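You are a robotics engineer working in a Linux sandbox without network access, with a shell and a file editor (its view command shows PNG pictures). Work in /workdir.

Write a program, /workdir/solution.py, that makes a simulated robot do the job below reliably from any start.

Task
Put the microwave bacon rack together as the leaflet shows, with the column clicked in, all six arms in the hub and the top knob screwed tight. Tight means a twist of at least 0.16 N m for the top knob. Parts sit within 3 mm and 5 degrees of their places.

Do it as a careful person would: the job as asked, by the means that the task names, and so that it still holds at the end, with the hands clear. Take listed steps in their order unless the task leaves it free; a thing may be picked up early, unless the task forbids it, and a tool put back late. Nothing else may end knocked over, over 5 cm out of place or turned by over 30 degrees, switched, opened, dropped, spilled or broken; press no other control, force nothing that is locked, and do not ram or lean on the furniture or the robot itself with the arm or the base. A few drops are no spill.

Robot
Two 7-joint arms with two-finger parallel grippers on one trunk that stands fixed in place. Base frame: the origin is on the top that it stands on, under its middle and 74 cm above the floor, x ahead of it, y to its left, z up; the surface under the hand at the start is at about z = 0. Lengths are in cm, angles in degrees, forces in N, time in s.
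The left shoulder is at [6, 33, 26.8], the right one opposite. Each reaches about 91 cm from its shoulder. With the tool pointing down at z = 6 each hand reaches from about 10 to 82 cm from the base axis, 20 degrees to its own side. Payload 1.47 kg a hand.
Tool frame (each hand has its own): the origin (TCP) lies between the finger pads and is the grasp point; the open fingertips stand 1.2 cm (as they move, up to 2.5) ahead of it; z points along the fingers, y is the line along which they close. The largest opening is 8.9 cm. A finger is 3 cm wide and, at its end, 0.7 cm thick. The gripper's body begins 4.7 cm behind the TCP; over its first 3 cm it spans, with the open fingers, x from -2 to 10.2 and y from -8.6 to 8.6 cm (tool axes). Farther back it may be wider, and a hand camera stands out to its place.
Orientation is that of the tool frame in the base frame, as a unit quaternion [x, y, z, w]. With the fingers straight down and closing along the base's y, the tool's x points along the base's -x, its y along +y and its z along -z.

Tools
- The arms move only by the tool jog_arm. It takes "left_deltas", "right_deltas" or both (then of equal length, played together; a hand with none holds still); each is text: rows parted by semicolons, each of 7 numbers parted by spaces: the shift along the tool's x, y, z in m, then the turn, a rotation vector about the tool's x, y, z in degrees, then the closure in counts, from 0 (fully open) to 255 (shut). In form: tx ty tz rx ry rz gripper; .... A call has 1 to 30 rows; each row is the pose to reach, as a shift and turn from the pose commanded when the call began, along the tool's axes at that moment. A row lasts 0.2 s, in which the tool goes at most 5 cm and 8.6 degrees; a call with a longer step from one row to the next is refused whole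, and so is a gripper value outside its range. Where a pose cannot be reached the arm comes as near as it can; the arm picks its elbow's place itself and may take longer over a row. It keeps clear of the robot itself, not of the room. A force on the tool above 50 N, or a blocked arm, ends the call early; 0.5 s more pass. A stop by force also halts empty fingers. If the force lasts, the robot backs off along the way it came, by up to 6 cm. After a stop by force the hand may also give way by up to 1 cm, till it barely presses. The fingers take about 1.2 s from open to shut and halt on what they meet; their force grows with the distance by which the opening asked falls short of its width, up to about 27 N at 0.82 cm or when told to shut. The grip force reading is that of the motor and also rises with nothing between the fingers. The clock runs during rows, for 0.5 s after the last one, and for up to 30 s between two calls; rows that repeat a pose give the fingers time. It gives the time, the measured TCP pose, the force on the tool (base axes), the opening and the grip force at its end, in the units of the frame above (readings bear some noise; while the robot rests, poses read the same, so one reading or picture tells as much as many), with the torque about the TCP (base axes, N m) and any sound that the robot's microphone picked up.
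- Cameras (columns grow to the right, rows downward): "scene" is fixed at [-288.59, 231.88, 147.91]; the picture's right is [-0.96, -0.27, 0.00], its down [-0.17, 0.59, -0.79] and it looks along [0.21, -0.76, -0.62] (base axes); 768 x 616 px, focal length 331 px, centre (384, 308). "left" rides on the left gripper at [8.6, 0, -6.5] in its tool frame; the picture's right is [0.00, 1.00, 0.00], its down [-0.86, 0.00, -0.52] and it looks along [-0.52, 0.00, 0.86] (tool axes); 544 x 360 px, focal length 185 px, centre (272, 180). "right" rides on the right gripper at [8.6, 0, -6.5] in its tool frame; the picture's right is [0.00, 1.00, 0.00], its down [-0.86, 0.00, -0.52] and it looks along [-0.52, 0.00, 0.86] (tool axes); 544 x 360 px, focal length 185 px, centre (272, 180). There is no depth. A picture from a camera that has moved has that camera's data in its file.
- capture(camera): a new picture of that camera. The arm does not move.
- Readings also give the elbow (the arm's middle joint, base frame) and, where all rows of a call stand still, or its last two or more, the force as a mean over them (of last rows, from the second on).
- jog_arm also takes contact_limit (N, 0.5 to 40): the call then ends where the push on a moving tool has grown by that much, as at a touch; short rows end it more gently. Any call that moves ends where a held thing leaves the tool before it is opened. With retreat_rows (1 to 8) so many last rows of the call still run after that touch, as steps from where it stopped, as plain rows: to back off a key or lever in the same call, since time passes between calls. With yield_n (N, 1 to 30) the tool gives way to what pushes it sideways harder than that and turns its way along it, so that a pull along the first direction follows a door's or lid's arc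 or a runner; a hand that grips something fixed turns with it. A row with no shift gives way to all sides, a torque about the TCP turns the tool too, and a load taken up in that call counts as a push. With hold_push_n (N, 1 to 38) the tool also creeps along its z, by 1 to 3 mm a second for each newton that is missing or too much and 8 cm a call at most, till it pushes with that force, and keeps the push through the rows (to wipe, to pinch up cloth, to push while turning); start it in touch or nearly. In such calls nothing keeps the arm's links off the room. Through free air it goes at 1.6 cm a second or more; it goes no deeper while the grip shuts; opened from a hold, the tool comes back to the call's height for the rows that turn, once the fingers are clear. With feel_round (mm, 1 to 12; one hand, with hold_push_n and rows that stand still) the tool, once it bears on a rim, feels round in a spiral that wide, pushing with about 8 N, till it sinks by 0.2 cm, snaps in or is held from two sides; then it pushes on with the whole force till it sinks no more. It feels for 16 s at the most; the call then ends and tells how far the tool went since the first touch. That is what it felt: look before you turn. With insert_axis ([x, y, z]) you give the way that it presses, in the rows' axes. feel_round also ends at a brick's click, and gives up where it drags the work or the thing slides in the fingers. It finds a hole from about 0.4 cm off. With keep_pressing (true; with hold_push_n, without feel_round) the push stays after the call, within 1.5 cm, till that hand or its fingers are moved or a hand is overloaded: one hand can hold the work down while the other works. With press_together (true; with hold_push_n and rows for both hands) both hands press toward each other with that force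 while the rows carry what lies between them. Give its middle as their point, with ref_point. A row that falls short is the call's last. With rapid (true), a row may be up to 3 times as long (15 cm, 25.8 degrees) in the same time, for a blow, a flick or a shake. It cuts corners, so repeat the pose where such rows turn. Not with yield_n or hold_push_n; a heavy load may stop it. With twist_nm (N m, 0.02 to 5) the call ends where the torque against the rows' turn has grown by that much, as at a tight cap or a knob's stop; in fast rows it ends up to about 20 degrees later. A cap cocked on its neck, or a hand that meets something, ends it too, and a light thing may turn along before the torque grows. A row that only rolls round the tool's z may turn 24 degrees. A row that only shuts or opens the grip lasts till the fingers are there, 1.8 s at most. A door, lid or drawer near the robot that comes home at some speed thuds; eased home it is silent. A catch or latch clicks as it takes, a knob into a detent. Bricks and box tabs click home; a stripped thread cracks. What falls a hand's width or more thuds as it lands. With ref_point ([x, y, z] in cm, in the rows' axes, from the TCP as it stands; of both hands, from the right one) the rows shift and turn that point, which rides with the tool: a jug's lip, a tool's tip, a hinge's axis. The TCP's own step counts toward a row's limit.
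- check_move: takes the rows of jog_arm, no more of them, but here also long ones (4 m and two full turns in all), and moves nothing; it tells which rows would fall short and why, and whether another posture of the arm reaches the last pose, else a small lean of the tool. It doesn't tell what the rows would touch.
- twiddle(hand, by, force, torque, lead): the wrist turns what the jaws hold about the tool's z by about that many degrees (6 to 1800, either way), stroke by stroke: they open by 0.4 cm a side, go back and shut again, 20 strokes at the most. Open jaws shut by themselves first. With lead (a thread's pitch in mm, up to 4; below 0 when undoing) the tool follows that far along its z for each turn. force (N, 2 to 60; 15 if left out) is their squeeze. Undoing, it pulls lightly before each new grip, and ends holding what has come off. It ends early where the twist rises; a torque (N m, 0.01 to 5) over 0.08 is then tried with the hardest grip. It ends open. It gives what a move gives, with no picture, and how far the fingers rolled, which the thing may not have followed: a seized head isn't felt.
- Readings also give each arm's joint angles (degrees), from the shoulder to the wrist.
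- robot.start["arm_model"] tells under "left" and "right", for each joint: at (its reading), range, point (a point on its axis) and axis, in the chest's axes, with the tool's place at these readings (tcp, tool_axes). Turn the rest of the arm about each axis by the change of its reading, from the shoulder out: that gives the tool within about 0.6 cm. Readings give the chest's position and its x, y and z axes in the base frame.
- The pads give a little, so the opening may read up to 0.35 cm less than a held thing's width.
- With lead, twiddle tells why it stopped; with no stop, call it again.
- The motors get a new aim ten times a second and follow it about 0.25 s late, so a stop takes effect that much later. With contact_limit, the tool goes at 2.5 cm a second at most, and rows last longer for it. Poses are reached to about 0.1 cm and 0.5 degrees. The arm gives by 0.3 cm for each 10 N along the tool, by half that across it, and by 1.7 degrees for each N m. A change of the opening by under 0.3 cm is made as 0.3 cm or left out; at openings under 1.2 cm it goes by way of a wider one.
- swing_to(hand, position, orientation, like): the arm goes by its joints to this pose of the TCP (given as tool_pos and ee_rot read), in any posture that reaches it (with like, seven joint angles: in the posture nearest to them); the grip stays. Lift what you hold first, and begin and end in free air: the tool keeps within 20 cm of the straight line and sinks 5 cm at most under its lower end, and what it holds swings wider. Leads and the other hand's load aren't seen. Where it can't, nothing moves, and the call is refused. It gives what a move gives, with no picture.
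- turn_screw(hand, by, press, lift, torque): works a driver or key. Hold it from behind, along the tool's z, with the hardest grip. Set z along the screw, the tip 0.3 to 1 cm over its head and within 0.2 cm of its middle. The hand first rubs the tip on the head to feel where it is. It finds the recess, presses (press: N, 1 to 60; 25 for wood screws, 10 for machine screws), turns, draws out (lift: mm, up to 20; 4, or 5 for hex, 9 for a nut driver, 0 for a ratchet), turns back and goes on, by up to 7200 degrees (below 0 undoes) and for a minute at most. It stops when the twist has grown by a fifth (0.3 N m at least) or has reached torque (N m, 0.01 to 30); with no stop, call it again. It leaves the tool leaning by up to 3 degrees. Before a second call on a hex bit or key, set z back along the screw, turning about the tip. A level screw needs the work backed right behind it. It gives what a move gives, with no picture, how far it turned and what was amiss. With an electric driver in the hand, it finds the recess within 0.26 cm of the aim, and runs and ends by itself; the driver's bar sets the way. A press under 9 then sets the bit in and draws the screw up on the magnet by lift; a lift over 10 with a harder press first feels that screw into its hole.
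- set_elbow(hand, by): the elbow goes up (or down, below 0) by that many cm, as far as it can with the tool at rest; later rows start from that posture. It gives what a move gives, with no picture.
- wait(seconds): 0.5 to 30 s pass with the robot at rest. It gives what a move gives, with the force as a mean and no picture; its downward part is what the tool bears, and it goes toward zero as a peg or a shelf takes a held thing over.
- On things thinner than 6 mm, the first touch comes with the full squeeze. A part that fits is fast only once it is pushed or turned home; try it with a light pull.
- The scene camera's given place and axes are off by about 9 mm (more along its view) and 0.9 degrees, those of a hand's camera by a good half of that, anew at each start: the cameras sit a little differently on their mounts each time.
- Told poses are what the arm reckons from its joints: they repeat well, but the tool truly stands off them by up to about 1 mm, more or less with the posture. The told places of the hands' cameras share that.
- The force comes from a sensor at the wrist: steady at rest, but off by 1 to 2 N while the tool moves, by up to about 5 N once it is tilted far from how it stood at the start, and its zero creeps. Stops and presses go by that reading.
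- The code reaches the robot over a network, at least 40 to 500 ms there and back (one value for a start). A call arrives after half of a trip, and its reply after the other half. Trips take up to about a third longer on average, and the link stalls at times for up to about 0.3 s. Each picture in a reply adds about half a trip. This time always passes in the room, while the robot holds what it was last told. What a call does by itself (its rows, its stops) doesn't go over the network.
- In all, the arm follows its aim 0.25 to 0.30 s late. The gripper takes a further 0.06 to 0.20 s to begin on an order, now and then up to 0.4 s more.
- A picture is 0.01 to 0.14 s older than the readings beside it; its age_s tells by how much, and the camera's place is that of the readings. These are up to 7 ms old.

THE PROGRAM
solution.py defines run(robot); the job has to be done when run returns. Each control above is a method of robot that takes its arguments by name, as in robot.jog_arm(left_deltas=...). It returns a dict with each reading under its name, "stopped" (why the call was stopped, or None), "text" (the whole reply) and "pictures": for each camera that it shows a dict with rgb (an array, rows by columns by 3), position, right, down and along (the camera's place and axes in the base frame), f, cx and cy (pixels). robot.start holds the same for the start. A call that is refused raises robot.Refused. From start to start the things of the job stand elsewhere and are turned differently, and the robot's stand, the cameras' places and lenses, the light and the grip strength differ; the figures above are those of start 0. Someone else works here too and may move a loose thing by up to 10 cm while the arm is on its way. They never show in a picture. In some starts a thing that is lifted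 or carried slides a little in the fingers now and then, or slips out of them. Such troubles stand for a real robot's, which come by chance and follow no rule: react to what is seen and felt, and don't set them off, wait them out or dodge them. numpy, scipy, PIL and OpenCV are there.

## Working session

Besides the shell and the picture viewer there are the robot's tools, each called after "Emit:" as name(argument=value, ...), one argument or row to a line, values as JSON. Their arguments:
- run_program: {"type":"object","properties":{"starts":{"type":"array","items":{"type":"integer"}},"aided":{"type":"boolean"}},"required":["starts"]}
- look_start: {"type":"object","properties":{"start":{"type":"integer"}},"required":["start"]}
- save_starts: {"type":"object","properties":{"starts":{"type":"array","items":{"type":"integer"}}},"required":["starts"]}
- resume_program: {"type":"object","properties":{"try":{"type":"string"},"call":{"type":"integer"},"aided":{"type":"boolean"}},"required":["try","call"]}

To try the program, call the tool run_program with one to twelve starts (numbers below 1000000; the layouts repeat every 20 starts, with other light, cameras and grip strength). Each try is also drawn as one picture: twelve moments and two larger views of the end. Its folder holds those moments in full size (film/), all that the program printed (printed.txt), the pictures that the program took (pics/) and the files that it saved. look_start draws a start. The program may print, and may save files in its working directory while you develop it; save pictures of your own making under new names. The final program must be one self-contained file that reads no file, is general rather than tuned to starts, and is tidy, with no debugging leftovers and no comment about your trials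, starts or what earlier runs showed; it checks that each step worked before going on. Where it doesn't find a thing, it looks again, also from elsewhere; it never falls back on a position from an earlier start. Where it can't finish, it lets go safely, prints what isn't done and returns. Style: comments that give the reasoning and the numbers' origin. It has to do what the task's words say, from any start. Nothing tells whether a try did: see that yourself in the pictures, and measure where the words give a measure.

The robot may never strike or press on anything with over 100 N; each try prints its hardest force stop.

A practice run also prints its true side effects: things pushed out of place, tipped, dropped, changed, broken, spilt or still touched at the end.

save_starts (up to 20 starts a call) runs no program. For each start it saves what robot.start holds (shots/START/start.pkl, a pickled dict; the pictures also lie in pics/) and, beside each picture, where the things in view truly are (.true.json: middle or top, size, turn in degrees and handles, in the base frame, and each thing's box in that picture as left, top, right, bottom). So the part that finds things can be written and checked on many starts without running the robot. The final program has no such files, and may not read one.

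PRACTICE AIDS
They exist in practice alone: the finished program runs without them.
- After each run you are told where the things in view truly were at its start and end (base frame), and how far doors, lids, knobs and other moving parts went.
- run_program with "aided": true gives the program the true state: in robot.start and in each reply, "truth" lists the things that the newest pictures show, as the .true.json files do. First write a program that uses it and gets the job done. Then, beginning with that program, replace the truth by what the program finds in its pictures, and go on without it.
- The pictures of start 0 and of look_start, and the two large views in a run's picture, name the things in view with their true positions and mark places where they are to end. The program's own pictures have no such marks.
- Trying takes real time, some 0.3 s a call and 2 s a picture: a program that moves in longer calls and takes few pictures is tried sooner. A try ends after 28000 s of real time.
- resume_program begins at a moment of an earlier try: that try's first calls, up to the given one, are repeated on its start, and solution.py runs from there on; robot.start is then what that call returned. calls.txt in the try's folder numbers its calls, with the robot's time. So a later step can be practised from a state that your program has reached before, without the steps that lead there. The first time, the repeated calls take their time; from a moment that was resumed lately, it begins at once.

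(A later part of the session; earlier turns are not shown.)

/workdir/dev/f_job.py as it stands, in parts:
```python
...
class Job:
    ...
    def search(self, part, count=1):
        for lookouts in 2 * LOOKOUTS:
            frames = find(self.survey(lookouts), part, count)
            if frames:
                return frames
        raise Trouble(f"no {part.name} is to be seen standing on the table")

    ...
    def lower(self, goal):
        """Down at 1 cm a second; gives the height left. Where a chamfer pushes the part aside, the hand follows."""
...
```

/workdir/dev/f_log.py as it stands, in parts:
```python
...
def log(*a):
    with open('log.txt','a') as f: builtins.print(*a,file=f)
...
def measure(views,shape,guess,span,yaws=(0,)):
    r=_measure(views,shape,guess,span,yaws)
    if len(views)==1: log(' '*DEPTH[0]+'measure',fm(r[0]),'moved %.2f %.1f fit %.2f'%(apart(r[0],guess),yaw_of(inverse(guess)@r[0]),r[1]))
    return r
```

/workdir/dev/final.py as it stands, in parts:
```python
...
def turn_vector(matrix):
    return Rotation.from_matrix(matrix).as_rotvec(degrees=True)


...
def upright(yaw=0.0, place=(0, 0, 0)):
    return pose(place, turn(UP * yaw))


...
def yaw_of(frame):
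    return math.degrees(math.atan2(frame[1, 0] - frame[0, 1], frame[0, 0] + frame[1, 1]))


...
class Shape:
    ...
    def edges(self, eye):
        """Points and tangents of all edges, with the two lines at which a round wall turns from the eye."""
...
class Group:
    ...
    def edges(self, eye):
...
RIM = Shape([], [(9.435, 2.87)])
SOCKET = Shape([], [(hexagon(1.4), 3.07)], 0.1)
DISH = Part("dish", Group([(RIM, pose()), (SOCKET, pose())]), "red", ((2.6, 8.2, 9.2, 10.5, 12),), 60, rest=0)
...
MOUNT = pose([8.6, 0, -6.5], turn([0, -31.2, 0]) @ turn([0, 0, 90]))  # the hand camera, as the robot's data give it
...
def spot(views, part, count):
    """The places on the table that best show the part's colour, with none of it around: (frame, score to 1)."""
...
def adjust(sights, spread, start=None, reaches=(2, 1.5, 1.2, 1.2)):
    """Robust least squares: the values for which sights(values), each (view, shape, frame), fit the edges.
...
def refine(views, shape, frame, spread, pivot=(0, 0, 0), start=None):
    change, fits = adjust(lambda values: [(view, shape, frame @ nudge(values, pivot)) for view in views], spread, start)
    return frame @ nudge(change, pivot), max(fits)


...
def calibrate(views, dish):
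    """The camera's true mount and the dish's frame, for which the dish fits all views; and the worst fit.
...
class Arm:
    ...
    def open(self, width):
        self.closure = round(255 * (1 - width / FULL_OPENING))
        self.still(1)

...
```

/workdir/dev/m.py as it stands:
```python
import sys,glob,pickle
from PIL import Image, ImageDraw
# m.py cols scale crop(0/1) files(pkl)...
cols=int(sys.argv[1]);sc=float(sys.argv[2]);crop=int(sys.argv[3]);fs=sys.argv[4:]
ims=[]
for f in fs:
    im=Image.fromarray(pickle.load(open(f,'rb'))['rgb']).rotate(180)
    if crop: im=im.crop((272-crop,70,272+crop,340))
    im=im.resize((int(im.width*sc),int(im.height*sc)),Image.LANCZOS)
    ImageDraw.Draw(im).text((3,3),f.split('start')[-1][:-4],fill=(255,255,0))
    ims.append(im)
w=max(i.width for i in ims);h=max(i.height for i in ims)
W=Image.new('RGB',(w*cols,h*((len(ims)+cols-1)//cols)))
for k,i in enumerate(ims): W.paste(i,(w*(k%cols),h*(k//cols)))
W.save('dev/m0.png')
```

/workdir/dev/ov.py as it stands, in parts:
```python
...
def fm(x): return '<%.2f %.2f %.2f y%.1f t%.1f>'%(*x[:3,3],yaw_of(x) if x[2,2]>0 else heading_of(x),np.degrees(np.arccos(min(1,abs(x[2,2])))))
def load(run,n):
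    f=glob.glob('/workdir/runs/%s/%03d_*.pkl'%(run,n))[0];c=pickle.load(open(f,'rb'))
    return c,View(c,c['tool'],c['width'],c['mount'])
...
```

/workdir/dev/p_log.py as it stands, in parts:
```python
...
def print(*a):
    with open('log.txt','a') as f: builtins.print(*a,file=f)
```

View /workdir/dev/o.png

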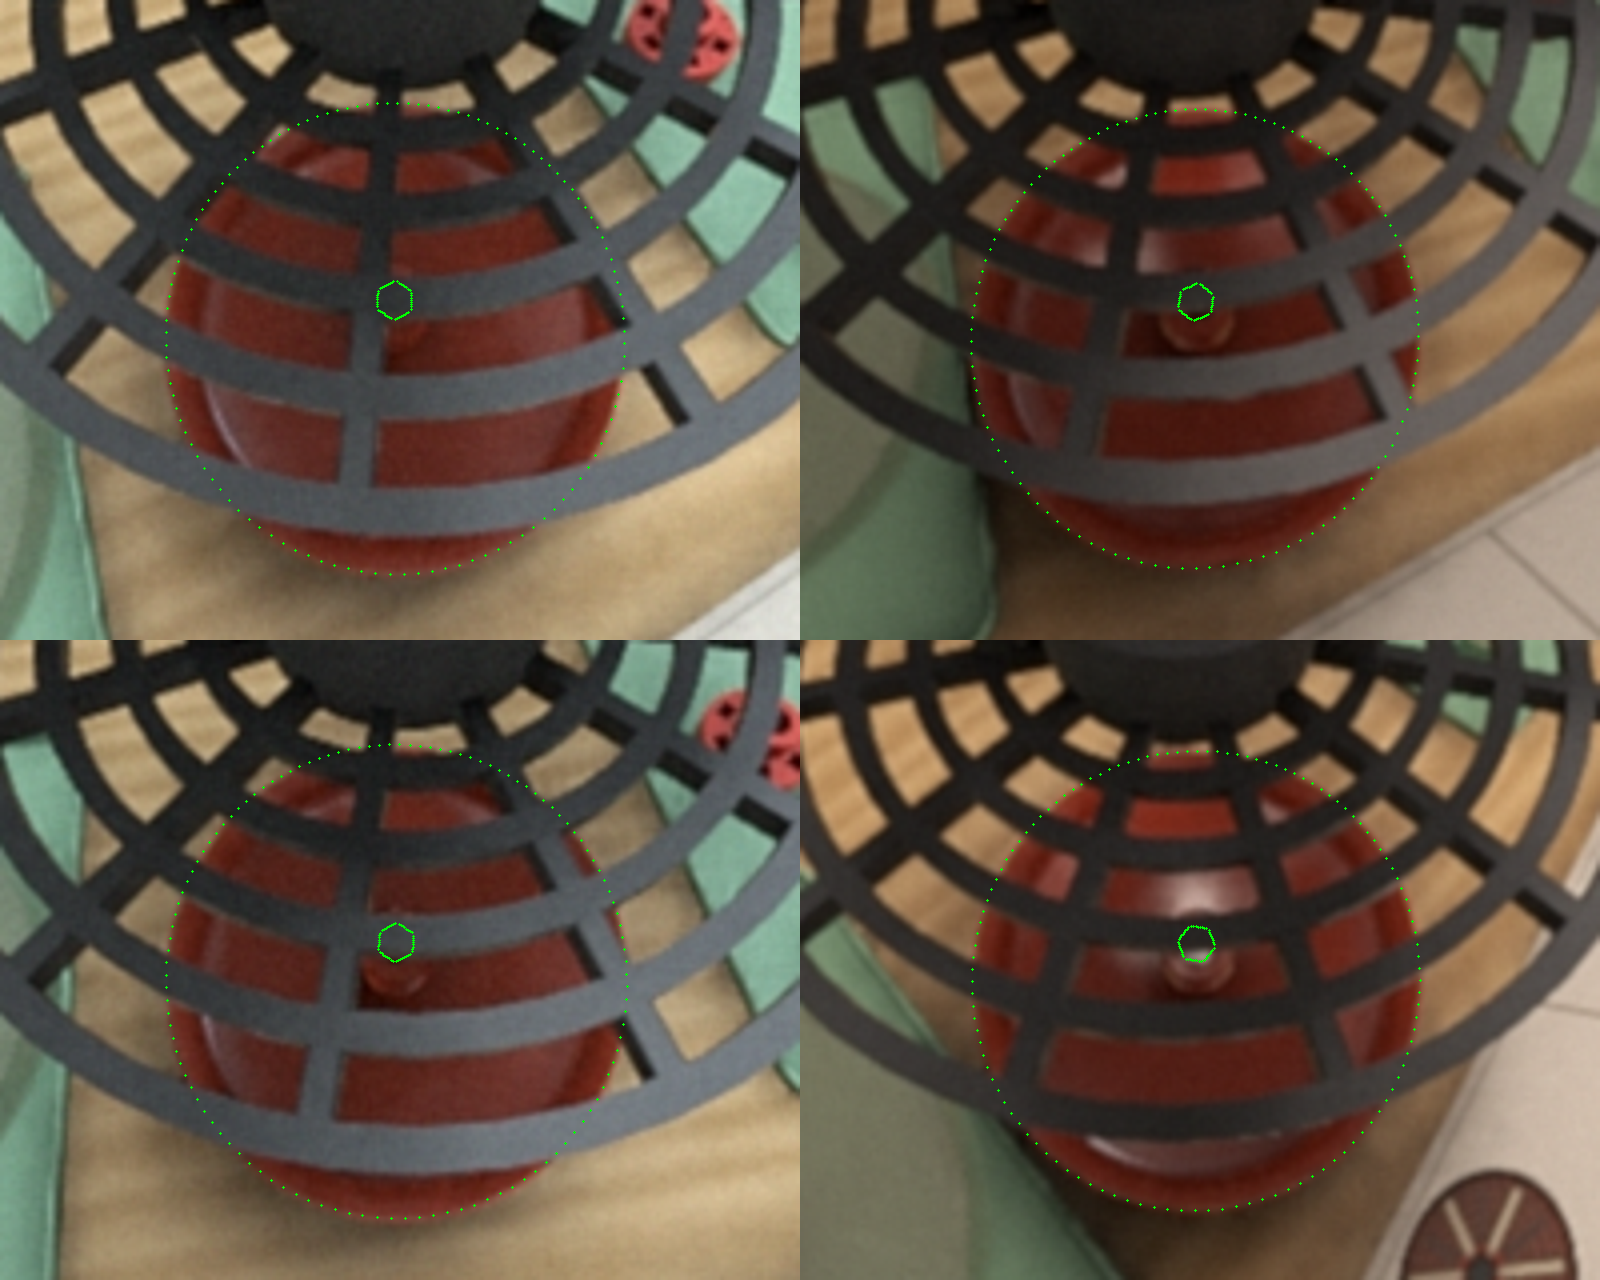

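```bash
cd /workdir; export OMP_NUM_THREADS=1 OPENBLAS_NUM_THREADS=1; cat > dev/s2.py <<'E'
exec(open('/workdir/dev/ov.py').read())
for run in ('025_start43','025_start49'):
    for n in range(20):
        c,v=load(run,n)
        (f,s),=spot([v],DISH,1)
        print(run,n,c['name'],fm(c['tool']),fm(f),'%.2f'%s)
E
python dev/s2.py; head -40 runs/025_start43/calls.txt | cut -c1-150
```

```text
025_start43 0 survey <33.00 20.01 29.98 y180.0 t0.5> <31.00 19.75 0.00 y0.0 t0.0> 0.76
025_start43 1 survey <30.03 42.01 30.04 y179.9 t0.4> <31.25 20.25 0.00 y0.0 t0.0> 0.79
025_start43 2 survey <28.05 -7.97 30.06 y-159.7 t0.4> <31.25 19.25 0.00 y0.0 t0.0> 0.72
025_start43 3 circle <31.24 19.75 28.00 y32.5 t0.0> <31.75 20.50 0.00 y0.0 t0.0> 0.74
025_start43 4 circle <31.28 19.71 15.97 y32.0 t0.2> <31.75 20.75 0.00 y0.0 t0.0> 0.63
025_start43 5 circle <31.27 19.77 27.96 y-87.7 t0.1> <31.75 19.50 0.00 y0.0 t0.0> 0.75
025_start43 6 circle <31.24 19.70 16.07 y-87.7 t0.1> <31.75 19.75 0.00 y0.0 t0.0> 0.65
025_start43 7 circle <31.23 19.75 15.97 y152.3 t0.2> <30.75 20.00 0.00 y0.0 t0.0> 0.60
025_start43 8 circle <31.30 19.72 7.44 y152.6 t0.3> <24.00 16.75 0.00 y0.0 t0.0> 0.44
025_start43 9 survey <40.04 47.96 29.98 y-159.7 t0.2> <24.00 16.75 0.00 y0.0 t0.0> 0.63
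025_start43 10 survey <40.09 15.09 30.06 y160.1 t0.3> <23.50 16.25 0.00 y0.0 t0.0> 0.74
025_start43 11 survey <35.96 -14.11 29.98 y160.1 t0.3> <22.25 15.75 0.00 y0.0 t0.0> 0.46
025_start43 12 survey <28.04 55.01 29.95 y-110.4 t0.3> <24.25 17.50 0.00 y0.0 t0.0> 0.72
025_start43 13 survey <22.08 -15.96 30.00 y120.1 t0.3> <23.00 16.25 0.00 y0.0 t0.0> 0.59
025_start43 14 circle <23.50 16.41 28.08 y16.4 t0.2> <23.75 16.75 0.00 y0.0 t0.0> 0.74
025_start43 15 circle <23.53 16.64 15.89 y16.6 t0.1> <23.75 16.75 0.00 y0.0 t0.0> 0.61
025_start43 16 circle <23.43 16.40 28.06 y-103.3 t0.2> <23.50 15.75 0.00 y0.0 t0.0> 0.75
025_start43 17 circle <23.56 16.56 15.98 y-103.2 t0.1> <23.75 16.00 0.00 y0.0 t0.0> 0.63
025_start43 18 circle <23.50 16.53 15.98 y136.8 t0.5> <22.75 16.50 0.00 y0.0 t0.0> 0.59
025_start43 19 circle <23.45 16.56 7.41 y136.5 t0.3> <22.75 16.75 0.00 y0.0 t0.0> 0.42
025_start49 0 survey <32.99 20.01 29.98 y179.7 t0.3> <29.00 18.50 0.00 y0.0 t0.0> 0.81
025_start49 1 survey <30.01 41.99 30.01 y180.0 t0.3> <29.00 18.75 0.00 y0.0 t0.0> 0.82
025_start49 2 survey <28.00 -7.97 29.99 y-159.7 t0.2> <29.25 18.50 0.00 y0.0 t0.0> 0.75
025_start49 3 circle <29.00 18.46 28.04 y27.7 t0.2> <27.25 19.25 0.00 y0.0 t0.0> 0.81
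025_start49 4 circle <28.95 18.46 16.02 y28.2 t0.3> <27.25 19.25 0.00 y0.0 t0.0> 0.81
025_start49 5 circle <28.95 18.49 27.95 y-92.4 t0.0> <28.75 20.00 0.00 y0.0 t0.0> 0.82
025_start49 6 circle <29.08 18.54 16.05 y-91.8 t0.3> <28.75 20.00 0.00 y0.0 t0.0> 0.81
025_start49 7 circle <28.99 18.49 15.93 y147.5 t0.2> <28.50 18.50 0.00 y0.0 t0.0> 0.81
025_start49 8 circle <28.99 18.51 7.40 y148.1 t0.0> <33.75 13.75 0.00 y0.0 t0.0> 0.72
025_start49 9 survey <40.00 47.99 30.00 y-160.0 t0.1> <35.50 14.00 0.00 y0.0 t0.0> 0.70
025_start49 10 survey <40.03 14.99 30.05 y159.9 t0.3> <34.75 13.00 0.00 y0.0 t0.0> 0.82
025_start49 11 survey <36.07 -13.91 29.98 y160.0 t0.1> <34.75 12.50 0.00 y0.0 t0.0> 0.81
025_start49 12 survey <28.10 55.00 30.00 y-110.1 t0.3> <35.50 15.25 0.00 y0.0 t0.0> 0.67
025_start49 13 survey <21.89 -15.96 29.98 y119.9 t0.3> <33.75 12.25 0.00 y0.0 t0.0> 0.72
025_start49 14 circle <34.71 12.98 27.96 y25.3 t0.3> <33.25 14.00 0.00 y0.0 t0.0> 0.81
025_start49 15 circle <34.82 13.14 16.04 y25.0 t0.3> <33.25 14.00 0.00 y0.0 t0.0> 0.81
025_start49 16 circle <34.75 13.00 28.00 y-94.9 t0.0> <34.75 14.50 0.00 y0.0 t0.0> 0.81
025_start49 17 circle <34.76 13.01 15.96 y-94.8 t0.1> <34.75 14.50 0.00 y0.0 t0.0> 0.80
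025_start49 18 circle <34.71 12.96 15.99 y145.3 t0.1> <34.50 13.00 0.00 y0.0 t0.0> 0.82
025_start49 19 circle <34.72 12.97 7.43 y145.4 t0.0> <34.50 13.00 0.00 y0.0 t0.0> 0.76
1 1.9 s swing_to
2 4.3 s swing_to
3 8.7 s swing_to
4 9.9 s jog_arm
5 10.2 s capture
6 12.3 s swing_to
7 13.5 s jog_arm
8 13.7 s capture
9 17.1 s swing_to
10 18.3 s jog_arm
11 18.5 s capture
12 23.7 s swing_to
13 24.9 s jog_arm
14 25.2 s capture
15 27.0 s jog_arm
16 27.3 s capture
17 29.1 s jog_arm
18 34.8 s swing_to
19 36.0 s jog_arm
20 36.2 s capture
21 38.0 s jog_arm
22 38.3 s capture
23 42.5 s jog_arm
24 42.8 s capture
25 44.4 s jog_arm
26 44.6 s capture
27 47.1 s jog_arm
28 49.6 s swing_to
29 50.9 s jog_arm
30 51.1 s capture
31 53.5 s swing_to
32 54.6 s jog_arm
33 55.0 s capture
34 57.7 s swing_to
35 59.8 s jog_arm
36 60.0 s capture
37 63.3 s swing_to
38 64.6 s jog_arm
39 64.8 s capture
40 68.4 s swing_to
```

```bash
cd /workdir; python dev/m.py 3 1 0 runs/025_start43/01[4-9]_*.pkl runs/025_start44/00[3-8]_*.pkl
```

```text
(no output)
```

View /workdir/dev/m0.png

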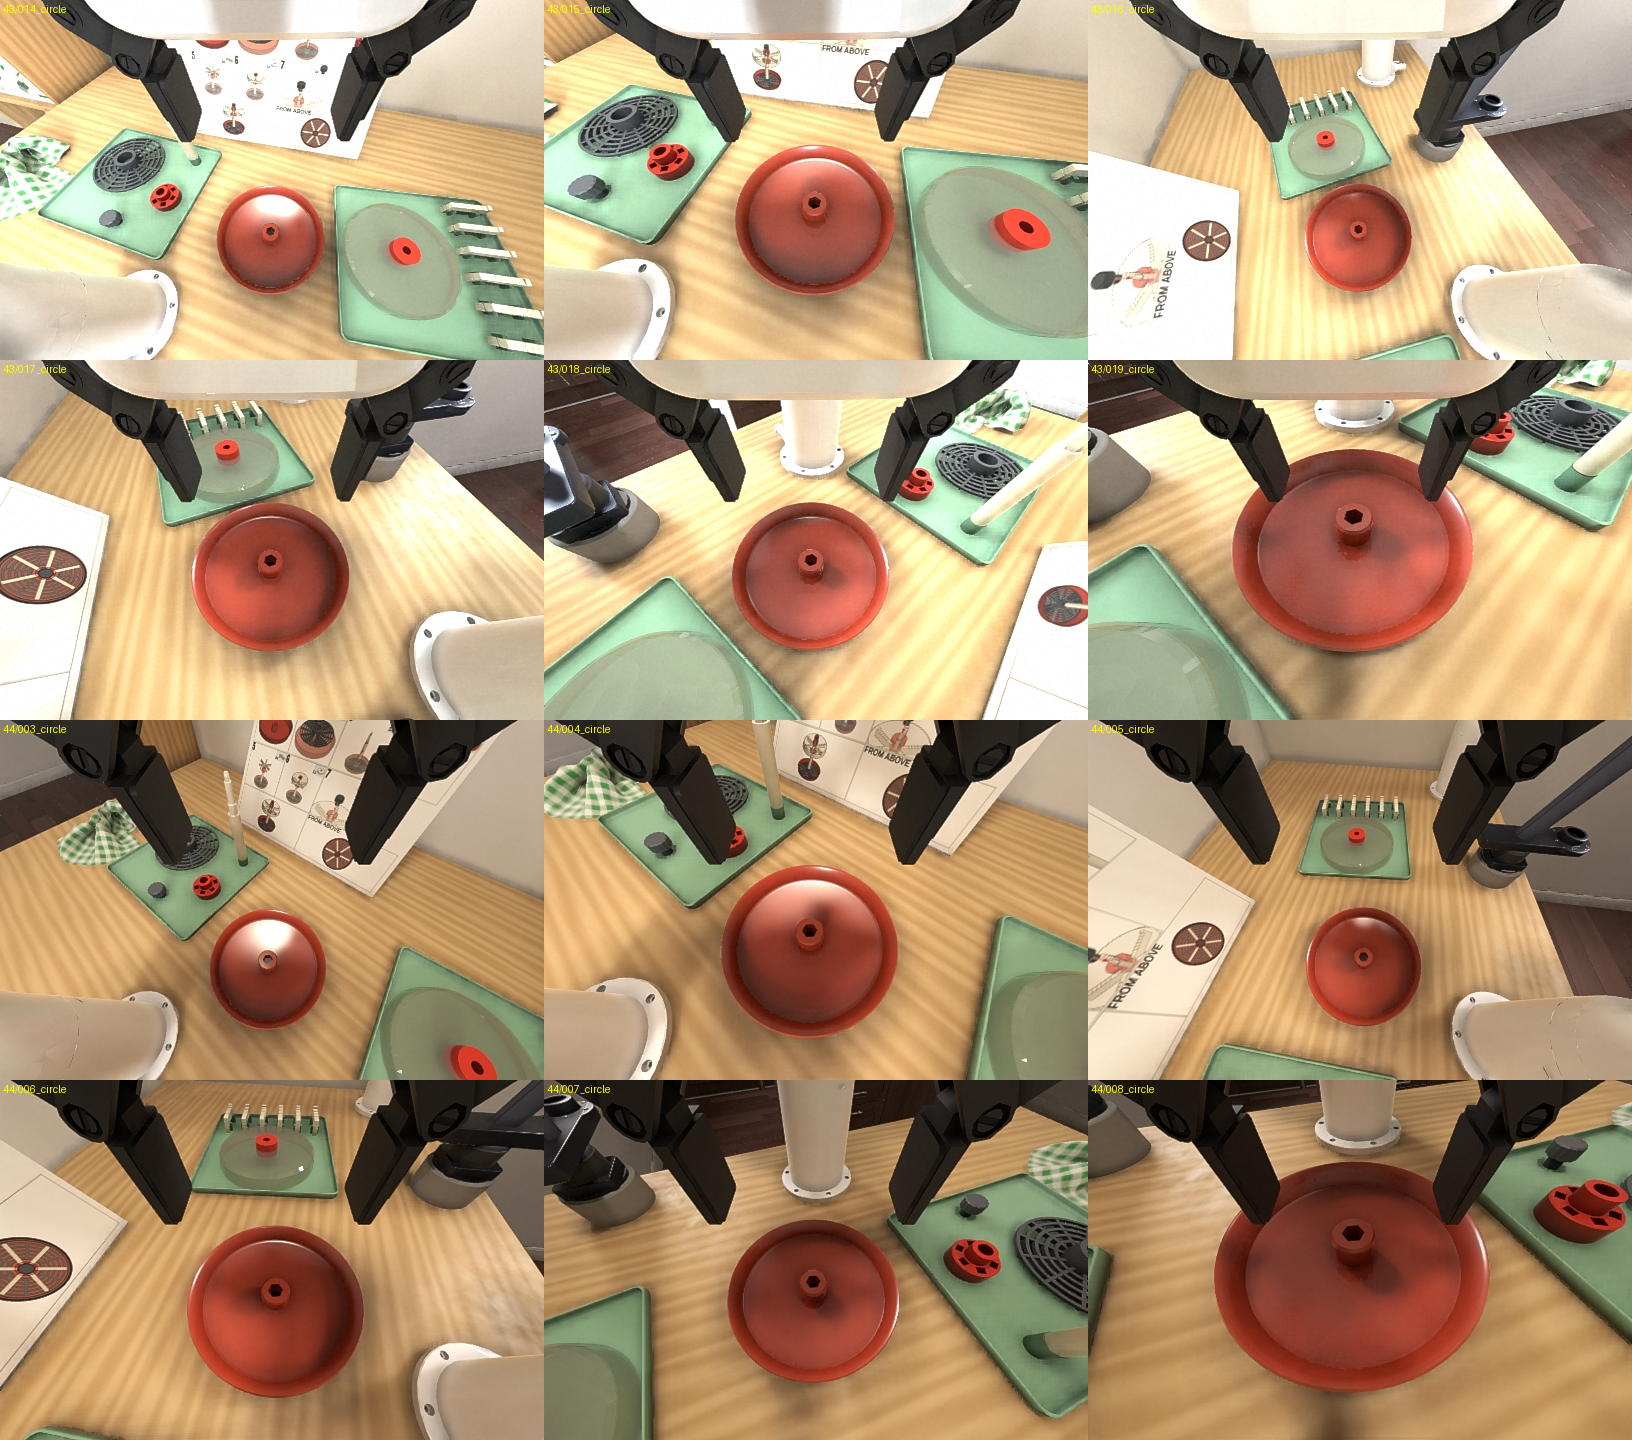

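```bash
cd /workdir; export OMP_NUM_THREADS=1 OPENBLAS_NUM_THREADS=1; cat > dev/s3.py <<'E'
exec(open('/workdir/dev/ov.py').read())
for run,sv,cl in (('025_start43',range(9,14),range(14,20)),('025_start44',range(3),range(3,9)),('025_start46',range(3),range(3,9))):
    views=[load(run,n)[1] for n in sv];close=[load(run,n)[1] for n in cl]
    print(run,'f',close[0].focal)
    (dish,score),=spot(views,DISH,1)
    ins=[v for v in views if len(v.edges(RIM,dish)[0])>60]
    ch,rack,fit=calibrate(close+ins,dish)
    print(fm(ch),turn_vector(ch[:3,:3]),fm(rack),fit)
    for v in close+ins:
        v.camera=v.tool@MOUNT@ch
        f,ft=refine([v],RIM,rack,(0.3,0.3,0.3,0,0,0))
        f2,ft2=refine([v],SOCKET,rack,(0.3,0.3,0,0,0,10))
        _,(f0,)=adjust(lambda x:[(v,DISH.shape,rack@upright(x[0]))],[1e-3])
        print('  ',fm(v.tool),'fit %.2f'%f0,'rim',(f-rack)[:3,3],'%.2f'%ft,'socket',(f2-rack)[:2,3],'%.1f %.2f'%(yaw_of(f2),ft2))
E
python dev/s3.py; cat runs/025_start43/log.txt | sed -n 24,140p | cut -c1-170
```

```text
025_start43 f 184.7
<-0.47 -0.31 -1.42 y0.5 t0.5> [-0.38  0.25  0.48] <23.39 16.42 0.00 y35.3 t0.0> 0.48809522
   <23.50 16.41 28.08 y16.4 t0.2> fit 0.88 rim [ 0.04 -0.06 -0.13] 0.92 socket [-0.05 -0.08] 33.7 1.00
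   <23.53 16.64 15.89 y16.6 t0.1> fit 0.89 rim [ 0.02  0.04 -0.06] 0.90 socket [-0.08  0.02] 35.8 1.00
   <23.43 16.40 28.06 y-103.3 t0.2> fit 0.82 rim [ 0.04 -0.09  0.08] 0.88 socket [-0.02 -0.13] 35.1 1.00
   <23.56 16.56 15.98 y-103.2 t0.1> fit 0.58 rim [0.07 0.16 0.11] 0.90 socket [0.03 0.14] 35.7 1.00
   <23.50 16.53 15.98 y136.8 t0.5> fit 0.49 rim [-0.09 -0.1   0.07] 0.96 socket [-0.08 -0.05] 36.0 1.00
   <23.45 16.56 7.41 y136.5 t0.3> fit 0.67 rim [0.01 0.03 0.13] 0.74 socket [0.01 0.07] 36.0 1.00
   <40.04 47.96 29.98 y-159.7 t0.2> fit 0.70 rim [ 0.11 -0.14 -0.11] 0.85 socket [0. 0.] 35.3 0.00
   <40.09 15.09 30.06 y160.1 t0.3> fit 0.88 rim [0.05 0.03 0.05] 0.84 socket [0.06 0.05] 35.5 1.00
   <35.96 -14.11 29.98 y160.1 t0.3> fit 0.62 rim [ 0.16  0.27 -0.16] 0.94 socket [0.22 0.05] 35.1 1.00
   <28.04 55.01 29.95 y-110.4 t0.3> fit 0.62 rim [ 0.33 -0.06  0.03] 0.85 socket [ 0.27 -0.19] 34.8 1.00
   <22.08 -15.96 30.00 y120.1 t0.3> fit 0.72 rim [ 0.16  0.2  -0.01] 0.91 socket [0. 0.] 35.3 0.00
025_start44 f 184.7
<-0.34 0.43 0.81 y-0.2 t0.4> [ 0.16  0.39 -0.22] <26.51 24.61 0.00 y-16.2 t0.0> 0.54458535
   <27.26 24.47 28.03 y38.2 t0.2> fit 0.89 rim [ 0.09  0.03 -0.11] 1.00 socket [0.03 0.  ] -17.0 1.00
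   <27.13 24.50 15.94 y38.2 t0.5> fit 0.93 rim [ 0.03 -0.   -0.02] 0.77 socket [ 0.02 -0.01] -16.2 1.00
   <27.25 24.51 28.01 y-81.9 t0.1> fit 0.98 rim [ 0.05 -0.   -0.03] 0.98 socket [ 0.01 -0.05] -17.4 1.00
   <27.17 24.44 15.97 y-81.9 t0.3> fit 0.94 rim [-0.02  0.02 -0.02] 0.86 socket [-0.04  0.  ] -16.0 1.00
   <27.25 24.48 15.97 y158.4 t0.4> fit 0.95 rim [-0.03 -0.02  0.02] 0.97 socket [-0.04 -0.01] -16.1 1.00
   <27.41 24.50 7.52 y158.0 t1.4> fit 0.70 rim [-0.01  0.01  0.08] 0.83 socket [-0.01  0.01] -16.0 1.00
   <33.03 19.93 30.05 y179.5 t0.3> fit 0.98 rim [-0.    0.02 -0.09] 0.98 socket [ 0.03 -0.01] -18.3 1.00
   <30.00 41.99 29.96 y-180.0 t0.1> fit 0.98 rim [ 0.02  0.03 -0.04] 0.97 socket [0.02 0.05] -15.4 1.00
   <28.02 -8.02 29.98 y-160.1 t0.3> fit 0.57 rim [-0.07 -0.19 -0.03] 0.94 socket [-0.09 -0.22] -16.4 1.00
025_start46 f 184.7
<-0.17 0.38 -0.44 y0.0 t0.5> [-0.28  0.36  0.02] <36.60 22.84 0.00 y-9.5 t0.0> 0.6644876
   <36.99 22.99 28.07 y42.2 t0.2> fit 0.99 rim [ 0.03  0.01 -0.06] 1.00 socket [-0.04  0.  ] -9.6 1.00
   <37.03 23.11 15.96 y41.8 t0.4> fit 0.86 rim [0.02 0.01 0.  ] 0.84 socket [-0.05  0.  ] -9.2 1.00
   <37.01 23.01 27.97 y-78.0 t0.2> fit 0.90 rim [ 0.03  0.04 -0.13] 0.93 socket [-0.01  0.04] -10.1 0.94
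   <37.00 22.91 16.09 y-77.9 t0.3> fit 0.91 rim [-0.02 -0.03 -0.01] 0.90 socket [-0.03  0.01] -10.0 1.00
   <37.03 22.97 15.99 y162.1 t0.2> fit 0.95 rim [-0.03 -0.01  0.02] 0.93 socket [-0.01 -0.01] -9.9 1.00
   <37.03 23.06 7.39 y162.2 t0.0> fit 0.68 rim [-0.02  0.    0.08] 0.88 socket [ 0.05 -0.01] -10.3 1.00
   <32.96 20.05 30.06 y179.9 t0.4> fit 0.99 rim [ 0.03  0.04 -0.09] 1.00 socket [-0.    0.03] -9.7 1.00
   <30.02 42.02 29.97 y-179.7 t0.1> fit 0.97 rim [ 0.01 -0.04 -0.06] 0.96 socket [-0.01 -0.  ] -9.6 1.00
find (() column 1)  -> (<35.37 38.36 0.45 y-24.3 t0.0>) 
find (() hub 1)  -> (<24.90 39.24 0.45 y-31.3 t0.0>) 
find (() arm 6)  -> (<22.20 -20.27 0.45 y-82.6 t0.0> <26.24 -20.64 0.45 y-83.4 t0.0> <38.05 -17.95 0.45 y-82.4 t0.0> <30.17 -19.07 0.45 y-83.1 t0.0> <18.22 -20.84 0.45 y-
find (() shield 1)  -> (<26.16 -5.24 0.45 y0.0 t0.0>) 
find (() knob 1)  -> (<17.87 46.23 0.45 y0.0 t0.0>) 
>fit (grate)
  pic 20
  measure <30.84 53.19 0.45 y-1.2 t0.0> moved 0.05 0.0 fit 0.94
  pic 21
  measure <30.53 53.41 0.45 y-0.9 t0.0> moved 0.38 0.3 fit 0.74
  pic 22
  measure <30.45 53.43 0.45 y-1.0 t0.0> moved 0.08 -0.1 fit 0.49
 take (grate <30.78 53.20 0.45 y-1.2 t0.0>)  -> None <30.56 53.44 3.87 y-140.2 t0.2> F[-0.2 -0.4 -0.3] T0.00 w4.60 
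  pic 23
  in_hand (grate <-0.10 -0.06 3.42 y-139.2 t0.2>)  -> <-0.01 -0.03 3.26 y-139.4 t0.4> 
  measure <23.44 16.27 0.00 y35.3 t0.0> moved 0.16 0.0 fit 0.64
  pic 24
  in_hand (grate <-0.10 -0.06 3.42 y-139.2 t0.2>)  -> <-0.01 -0.02 3.25 y-139.3 t0.4> 
  measure <23.62 16.50 0.00 y35.3 t0.0> moved 0.30 0.0 fit 0.77
 line_up (grate 0)  -> <23.59 16.47 4.05 y136.0 t0.4> <23.54 16.41 6.69 y136.0 t0.1> F[-0.4 -0.2 -0.7] T-0.01 w4.60 
  press (6.00 4)  -> None <23.61 16.43 5.50 y136.1 t0.2> F[0.5 3.2 0.6] T0.00 w4.60 
 lower (<23.59 16.47 4.05 y136.0 t0.4>)  -> 0.14 <23.61 16.45 4.19 y136.1 t0.3> F[-0.3  0.5  0.5] T0.00 w4.60 STOP
  pic 25
  measure <23.57 16.46 0.00 y35.3 t0.0> moved 0.06 0.0 fit 0.75
 inspect (grate 0)  -> (<23.57 16.36 0.91 y34.9 t0.0> 0.11) twist 0.0
>fit (column)
  pic 26
  measure <35.42 38.43 0.45 y-38.3 t0.0> moved 0.09 -14.0 fit 0.76
  pic 27
  measure <35.39 38.41 0.45 y-29.2 t0.0> moved 0.04 9.1 fit 0.82
  square_up ()  -> None <35.43 38.41 16.25 y-179.2 t0.5> F[-0.2  0.   0. ] T0.00 w1.40 
  pic 28
  measure <35.40 38.45 0.45 y-29.2 t0.0> moved 0.04 0.0 fit 0.73
 take (column <35.37 38.36 0.45 y-24.3 t0.0>)  -> None <35.43 38.41 16.25 y-179.2 t0.5> F[-0.2  0.   0. ] T0.00 w1.40 
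  pic 29
  in_hand (column <0.10 0.02 15.80 y-150.0 t0.5>)  -> <0.22 0.02 15.73 y-150.0 t0.9> 
  measure <23.39 16.22 0.00 y35.3 t0.0> moved 0.30 0.0 fit 0.96
  pic 30
  in_hand (column <0.10 0.02 15.80 y-150.0 t0.5>)  -> <0.19 0.02 15.73 y-150.0 t0.8> 
  measure <23.45 16.28 0.00 y35.3 t0.0> moved 0.09 0.0 fit 0.95
 line_up (column 0)  -> <23.42 16.24 16.61 y125.3 t0.8> <23.43 16.22 19.16 y125.6 t0.7> F[-0.1 -0.3 -0.4] T0.00 w1.40 
 lower (<23.42 16.24 16.61 y125.3 t0.8>)  -> 0.13 <23.46 16.26 16.74 y125.6 t0.7> F[0.1 0.  0.8] T0.00 w1.40 STOP
   TEXT heard: snap
 press (24 8)  -> None <23.63 16.19 16.54 y125.7 t0.5> F[-4.1  8.8 23.2] T0.00 w1.40 
  pic 31
  measure <23.40 16.25 0.00 y35.3 t0.0> moved 0.06 0.0 fit 0.88
 inspect (column 0)  -> (<23.51 16.29 1.00 y35.3 t0.0> 0.12) twist 0.0
>fit (hub)
  pic 32
  measure <25.03 39.09 0.45 y-31.1 t0.0> moved 0.19 0.2 fit 0.91
  pic 33
  measure <24.90 39.36 0.45 y-31.0 t0.0> moved 0.30 0.1 fit 0.91
  pic 34
  measure <24.79 39.41 0.45 y-30.6 t0.0> moved 0.12 0.4 fit 0.79
 take (hub <24.90 39.24 0.45 y-31.3 t0.0>)  -> None <25.08 39.50 5.37 y-161.3 t8.0> F[-0.1 -0.1  0.2] T0.00 w2.68 
  pic 35
  in_hand (hub <0.39 -0.05 4.91 y-131.0 t8.0>)  -> <0.41 -0.04 4.88 y-130.8 t8.1> 
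  measure <23.53 16.29 0.00 y35.3 t0.0> moved 0.14 0.0 fit 0.63
  pic 36
  in_hand (hub <0.39 -0.05 4.91 y-131.0 t8.0>)  -> <0.41 -0.04 4.88 y-130.8 t8.2> 
  measure <23.55 16.30 0.00 y35.3 t0.0> moved 0.02 0.0 fit 0.75
 line_up (hub 0)  -> <23.77 16.11 18.94 y144.8 t8.2> <23.80 16.12 26.02 y144.7 t7.7> F[ 0.   0.  -0.3] T0.00 w2.68 
  press (6.00 4)  -> None <23.72 16.17 23.23 y144.7 t7.7> F[-0.2  0.5 -0.4] T-0.01 w2.68 
  press (6.00 4)  -> None <23.75 16.21 20.26 y144.6 t7.6> F[ 1.3  2.  -0.2] T-0.02 w2.68 
 lower (<23.77 16.11 18.94 y144.8 t8.2>)  -> 0.01 <23.78 16.25 18.95 y144.7 t7.7> F[-0.2  0.6  0.8] T-0.01 w2.68 STOP
  pic 37
  measure <23.46 16.24 0.00 y35.3 t0.0> moved 0.11 0.0 fit 0.82
 inspect (hub 0)  -> (<23.54 16.41 14.07 y34.8 t0.0> 0.02) twist 0.0
>fit (arm 0)
   DIP 1.8 [ 39.7 -40.2   2.  141.6   2.   86.3   5.5] [124.3   23.81 -63.52  91.6   21.68  78.15 155.55]
  pic 38
  measure <22.35 -20.29 0.45 y-81.8 t0.0> moved 0.14 0.9 fit 0.95
  pic 39
  measure <22.51 -20.18 0.45 y-81.7 t0.0> moved 0.19 0.1 fit 0.90
  pic 40
  measure <22.48 -20.46 0.45 y-81.7 t0.0> moved 0.28 0.0 fit 0.71
 take (arm <22.20 -20.27 0.45 y-82.6 t0.0>)  -> None <22.28 -18.84 4.92 y-81.7 t0.2> F[-0.2 -0.3 -0.2] T0.00 w1.00 
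   DIP 1.3 [122.7  22.3 -61.2  92.1  20.1  77.5 157.1] [  36.    -46.12   -0.01  145.93   -0.07   80.34 -109.21]
  pic 41
  in_hand (arm <-1.36 -0.05 4.47 y-0.0 t0.2>)  -> <-1.44 -0.05 4.38 y-0.0 t2.0> 
  measure <23.35 16.36 0.00 y35.2 t0.0> moved 0.17 -0.1 fit 0.81
  pic 42
  in_hand (arm <-1.36 -0.05 4.47 y-0.0 t0.2>)  -> <-1.41 -0.05 4.38 y-0.0 t1.2> 
  measure <23.34 16.43 0.00 y35.4 t0.0> moved 0.06 0.1 fit 0.87
 line_up (arm 0)  -> <26.25 18.49 18.84 y34.8 t1.2> <26.27 18.40 22.10 y34.7 t1.1> F[ 0.  -0.1 -0.1] T0.00 w1.00 
  press (6.00 4)  -> None <26.26 18.50 21.05 y34.7 t1.0> F[1.1 0.4 0.3] T-0.01 w1.00 
  press (6.00 4)  -> None <26.39 18.44 20.21 y34.7 t1.3> F[0.  1.1 5.9] T-0.03 w1.00 
  press (6.00 4)  -> None <26.36 18.48 20.20 y34.7 t1.3> F[-0.5  0.9  6.3] T-0.02 w1.00 
  press (6.00 4)  -> None <26.33 18.61 20.20 y34.7 t1.3> F[ 0.5 -0.2  5.7] T0.00 w1.00 
 lower (<26.25 18.49 18.84 y34.8 t1.2>)  -> 1.36 <26.33 18.61 20.20 y34.7 t1.3> F[ 0.5 -0.2  5.7] T0.00 w1.00 
  pic 43
  in_hand (arm <-1.36 -0.05 4.47 y-0.0 t0.2>)  -> <-1.42 -0.05 4.39 y-0.0 t1.5> 
  measure <23.35 16.34 0.00 y35.8 t0.0> moved 0.09 0.5 fit 0.81
  pic 44
  in_hand (arm <-1.36 -0.05 4.47 y-0.0 t0.2>)  -> <-1.41 -0.05 4.38 y-0.0 t1.2> 
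  measure <23.37 16.37 0.00 y35.5 t0.0> moved 0.03 0.2 fit 0.89
 line_up (arm 0)  -> <26.25 18.47 18.84 y35.6 t1.2> <26.20 18.50 22.09 y35.7 t1.5> F[-0.2 -0.1  0.3] T0.00 w1.00 
  press (6.00 4)  -> None <26.33 18.48 20.23 y35.7 t1.5> F[0.7 1.4 6.1] T-0.03 w1.00 
  press (6.00 4)  -> None <26.39 18.63 19.66 y35.7 t1.3> F[2.6 1.3 1. ] T0.00 w1.00 
 lower (<26.25 18.47 18.84 y35.6 t1.2>)  -> -0.29 <26.49 18.68 18.55 y35.7 t1.4> F[1.5 1.2 3.3] T-0.01 w1.00 
  pic 45
  measure <23.32 16.38 0.00 y35.2 t0.0> moved 0.06 -0.2 fit 0.82
 inspect (arm 0)  -> (<27.25 19.19 14.32 y35.4 t3.0> 0.06) twist 0.1
>fit (arm 3)
  pic 46
  measure <26.31 -19.59 0.45 y-82.0 t0.0> moved 1.05 1.4 fit 0.99
  pic 47
  measure <26.41 -19.50 0.45 y-81.3 t0.0> moved 0.13 0.7 fit 0.90
  pic 48
  measure <26.45 -19.58 0.45 y-81.0 t0.0> moved 0.08 0.0 fit 0.69
 take (arm <26.24 -20.64 0.45 y-83.4 t0.0>)  -> None <26.25 -18.13 4.78 y-81.0 t0.2> F[ 0.  -0.3  0.4] T0.00 w1.00 
  pic 49
  in_hand (arm <-1.38 -0.04 4.33 y-0.0 t0.2>)  -> <-1.46 -0.04 4.23 y-0.0 t1.7> 
  measure <23.42 16.47 0.00 y35.4 t0.0> moved 0.14 0.1 fit 0.91
  pic 50
  in_hand (arm <-1.38 -0.04 4.33 y-0.0 t0.2>)  -> <-1.45 -0.04 4.23 y-0.0 t1.7> 
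  measure <23.47 16.59 0.00 y35.5 t0.0> moved 0.13 0.2 fit 0.90
```

```bash
cd /workdir; cat > dev/cnt.py <<'E'
import sys,re
for d in sys.argv[1:]:
    L=open(d+'/log.txt').read().splitlines();fit='';out=[];n=0;low=[]
    for l in L+['>end']:
        s=l.strip()
        if l.startswith('>'):
            if fit.startswith('>fit') and (n>('column' in fit) or len(low)>1): out.append('%s:%dp%s'%(fit[6:-1].replace(' ',''),n,'' if len(low)<2 else str(low)))
            fit=s;n=0;low=[]
        if s.startswith('press'): n+=1
        m=re.search(r'^lower.*-> (\S+)',s)
        if m: low.append(float(m[1]))
        if s.startswith('!') or s.startswith('>search') or s.startswith('>find_rack') or s.startswith('>turn_hub') or s.startswith('>sight_turn'): out.append(s[:60])
    c=[re.findall(r'<(\S+ \S+ \S+) .* (\S+)\) *$',l.split('->')[1])[0] for l in L if l.startswith('calibrate')]
    print(d[5:],c,' '.join(out))
E
python dev/cnt.py runs/02[1245]_start*
```

```text
021_start0 [('-0.03 -0.20 0.04', '0.91')] 
022_start21 [('0.65 0.64 0.53', '0.85')] arm2:1p[1.45, 0.01] >turn_hub (<28.72 21.95 14.26 y156.0 t3.0>)
022_start22 [('0.18 -0.04 -0.15', '0.93')] arm1:1p[1.61, -0.05]
022_start23 [('-0.22 -0.58 0.71', '0.80')] arm3:3p[1.47, 1.46, -0.24] arm1:3p[1.46, 1.44, -0.19] arm4:3p[1.45, 1.45, -0.19] arm2:3p[1.47, 1.45, -0.21] >turn_hub (<26.79 22.25 14.26 y159.3 t3.0>)
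022_start24 [('-0.03 0.06 0.87', '0.92')] 
022_start25 [('-0.53 0.12 0.34', '0.73')] !line_up Refused('it found no way there; nothing moved') !fit Refused('it found no way there; nothing moved')
022_start26 [('-0.05 -0.03 1.49', '0.86')] 
022_start27 [('0.09 -0.12 -0.49', '0.85')] 
022_start28 [('0.09 0.29 -0.36', '0.80')] 
024_start23 [('-0.32 -0.45 0.72', '0.63')] hub:1p arm0:1p
024_start25 [('-0.54 0.13 0.38', '0.75')] arm4:1p
024_start29 [('0.21 -0.18 1.36', '0.79')] hub:1p
024_start30 [('-0.25 -0.06 0.44', '0.79')] arm5:1p
024_start31 [('-0.26 -0.16 0.46', '0.78')] hub:1p arm0:9p[0.5, 0.33]
024_start32 [('0.31 0.22 0.15', '0.83')] 
024_start33 [('-0.08 -0.75 -0.99', '0.86')] arm5:1p
024_start34 [('0.04 0.08 -0.31', '0.92')] arm5:1p
024_start35 [('-0.27 -0.27 -1.07', '0.91')] 
024_start36 [('0.05 -0.39 0.73', '0.76')] 
024_start37 [] 
024_start38 [('0.08 -0.22 1.31', '0.84')] hub:1p arm2:1p
025_start37 [('-0.25 -0.54 1.83', '0.70')] 
025_start39 [('-0.33 0.18 0.40', '0.78')] 
025_start40 [('-0.08 -0.01 0.45', '0.71')] hub:1p
025_start41 [('0.14 0.43 0.26', '0.70')] hub:1p >turn_hub (<28.65 21.77 14.26 y157.8 t3.0>)
025_start42 [('0.14 0.37 0.81', '0.76')] >find_rack_again () >search (dish) !fit Trouble('the column does not go home') column:19p[1.85, 1.85, 1.78, 1.84, 1.82, 1.83, 1.84, 1.86, 1.76]
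025_start43 [('-0.41 -0.46 -1.42', '0.07'), ('-0.47 -0.31 -1.42', '0.49')] grate:1p hub:2p arm0:6p[1.36, -0.29] arm1:2p arm4:2p[1.33, -0.33] arm2:8p[2.72, 1.19, -0.44] arm5:3p[1.35, 1.33, -0.28]
025_start44 [('-0.34 0.43 0.81', '0.54')] arm5:1p
025_start45 [('0.09 -0.42 0.17', '0.73')] 
025_start46 [('-0.17 0.38 -0.44', '0.66')] >turn_hub (<31.82 23.76 14.26 y168.5 t3.0>)
025_start47 [('-0.02 0.01 -0.23', '0.72')] 
025_start48 [('-0.07 0.32 0.38', '0.73')] hub:1p
025_start49 [('-0.39 0.53 -0.10', '0.05'), ('-0.37 0.56 -0.06', '0.70')] >find_rack_again () >search (dish) >find_rack_again () >search (dish) column:4p arm5:1p[1.58, 0.05]
```

```bash
cd /workdir; export OMP_NUM_THREADS=1 OPENBLAS_NUM_THREADS=1; ls runs/024_start31 | head -20; python - <<'E'
import pickle,glob
c=pickle.load(open(glob.glob('/workdir/runs/024_start31/003_*.pkl')[0],'rb'))
print(c.keys()); print(c['truth'] if not isinstance(c['truth'],list) else c['truth'][:3])
E
```

```text
000_survey.pkl
001_survey.pkl
002_survey.pkl
003_circle.pkl
004_circle.pkl
005_circle.pkl
006_circle.pkl
007_circle.pkl
008_sight.pkl
009_sight.pkl
010_take.pkl
011_look_past.pkl
012_look_past.pkl
013_inspect.pkl
014_sight.pkl
015_sight.pkl
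016_take.pkl
017_look_past.pkl
018_look_past.pkl
019_inspect.pkl
dict_keys(['position', 'right', 'down', 'along', 'f', 'cx', 'cy', 'age_s', 'rgb', 'name', 'tool', 'width', 'truth', 'mount', 'rack', 'twist', 'grip', 'held'])
[{'name': 'drip dish', 'centre': [23.6, 18.5, 1.5], 'size': [19.0, 19.0, 3.0], 'yaw': -104.0, 'tilt': 0, 'foot_top_z': [0.0, 3.0]}, {'name': 'round grate', 'centre': [31.3, 53.3, 1.6], 'size': [15.8, 15.8, 2.4], 'yaw': -90.0, 'tilt': 0, 'foot_top_z': [0.4, 2.9]}, {'name': 'rack hub', 'centre': [25.6, 39.3, 2.2], 'size': [5.5, 5.6, 3.5], 'yaw': -90.0, 'tilt': 0, 'foot_top_z': [0.4, 3.9]}]
```

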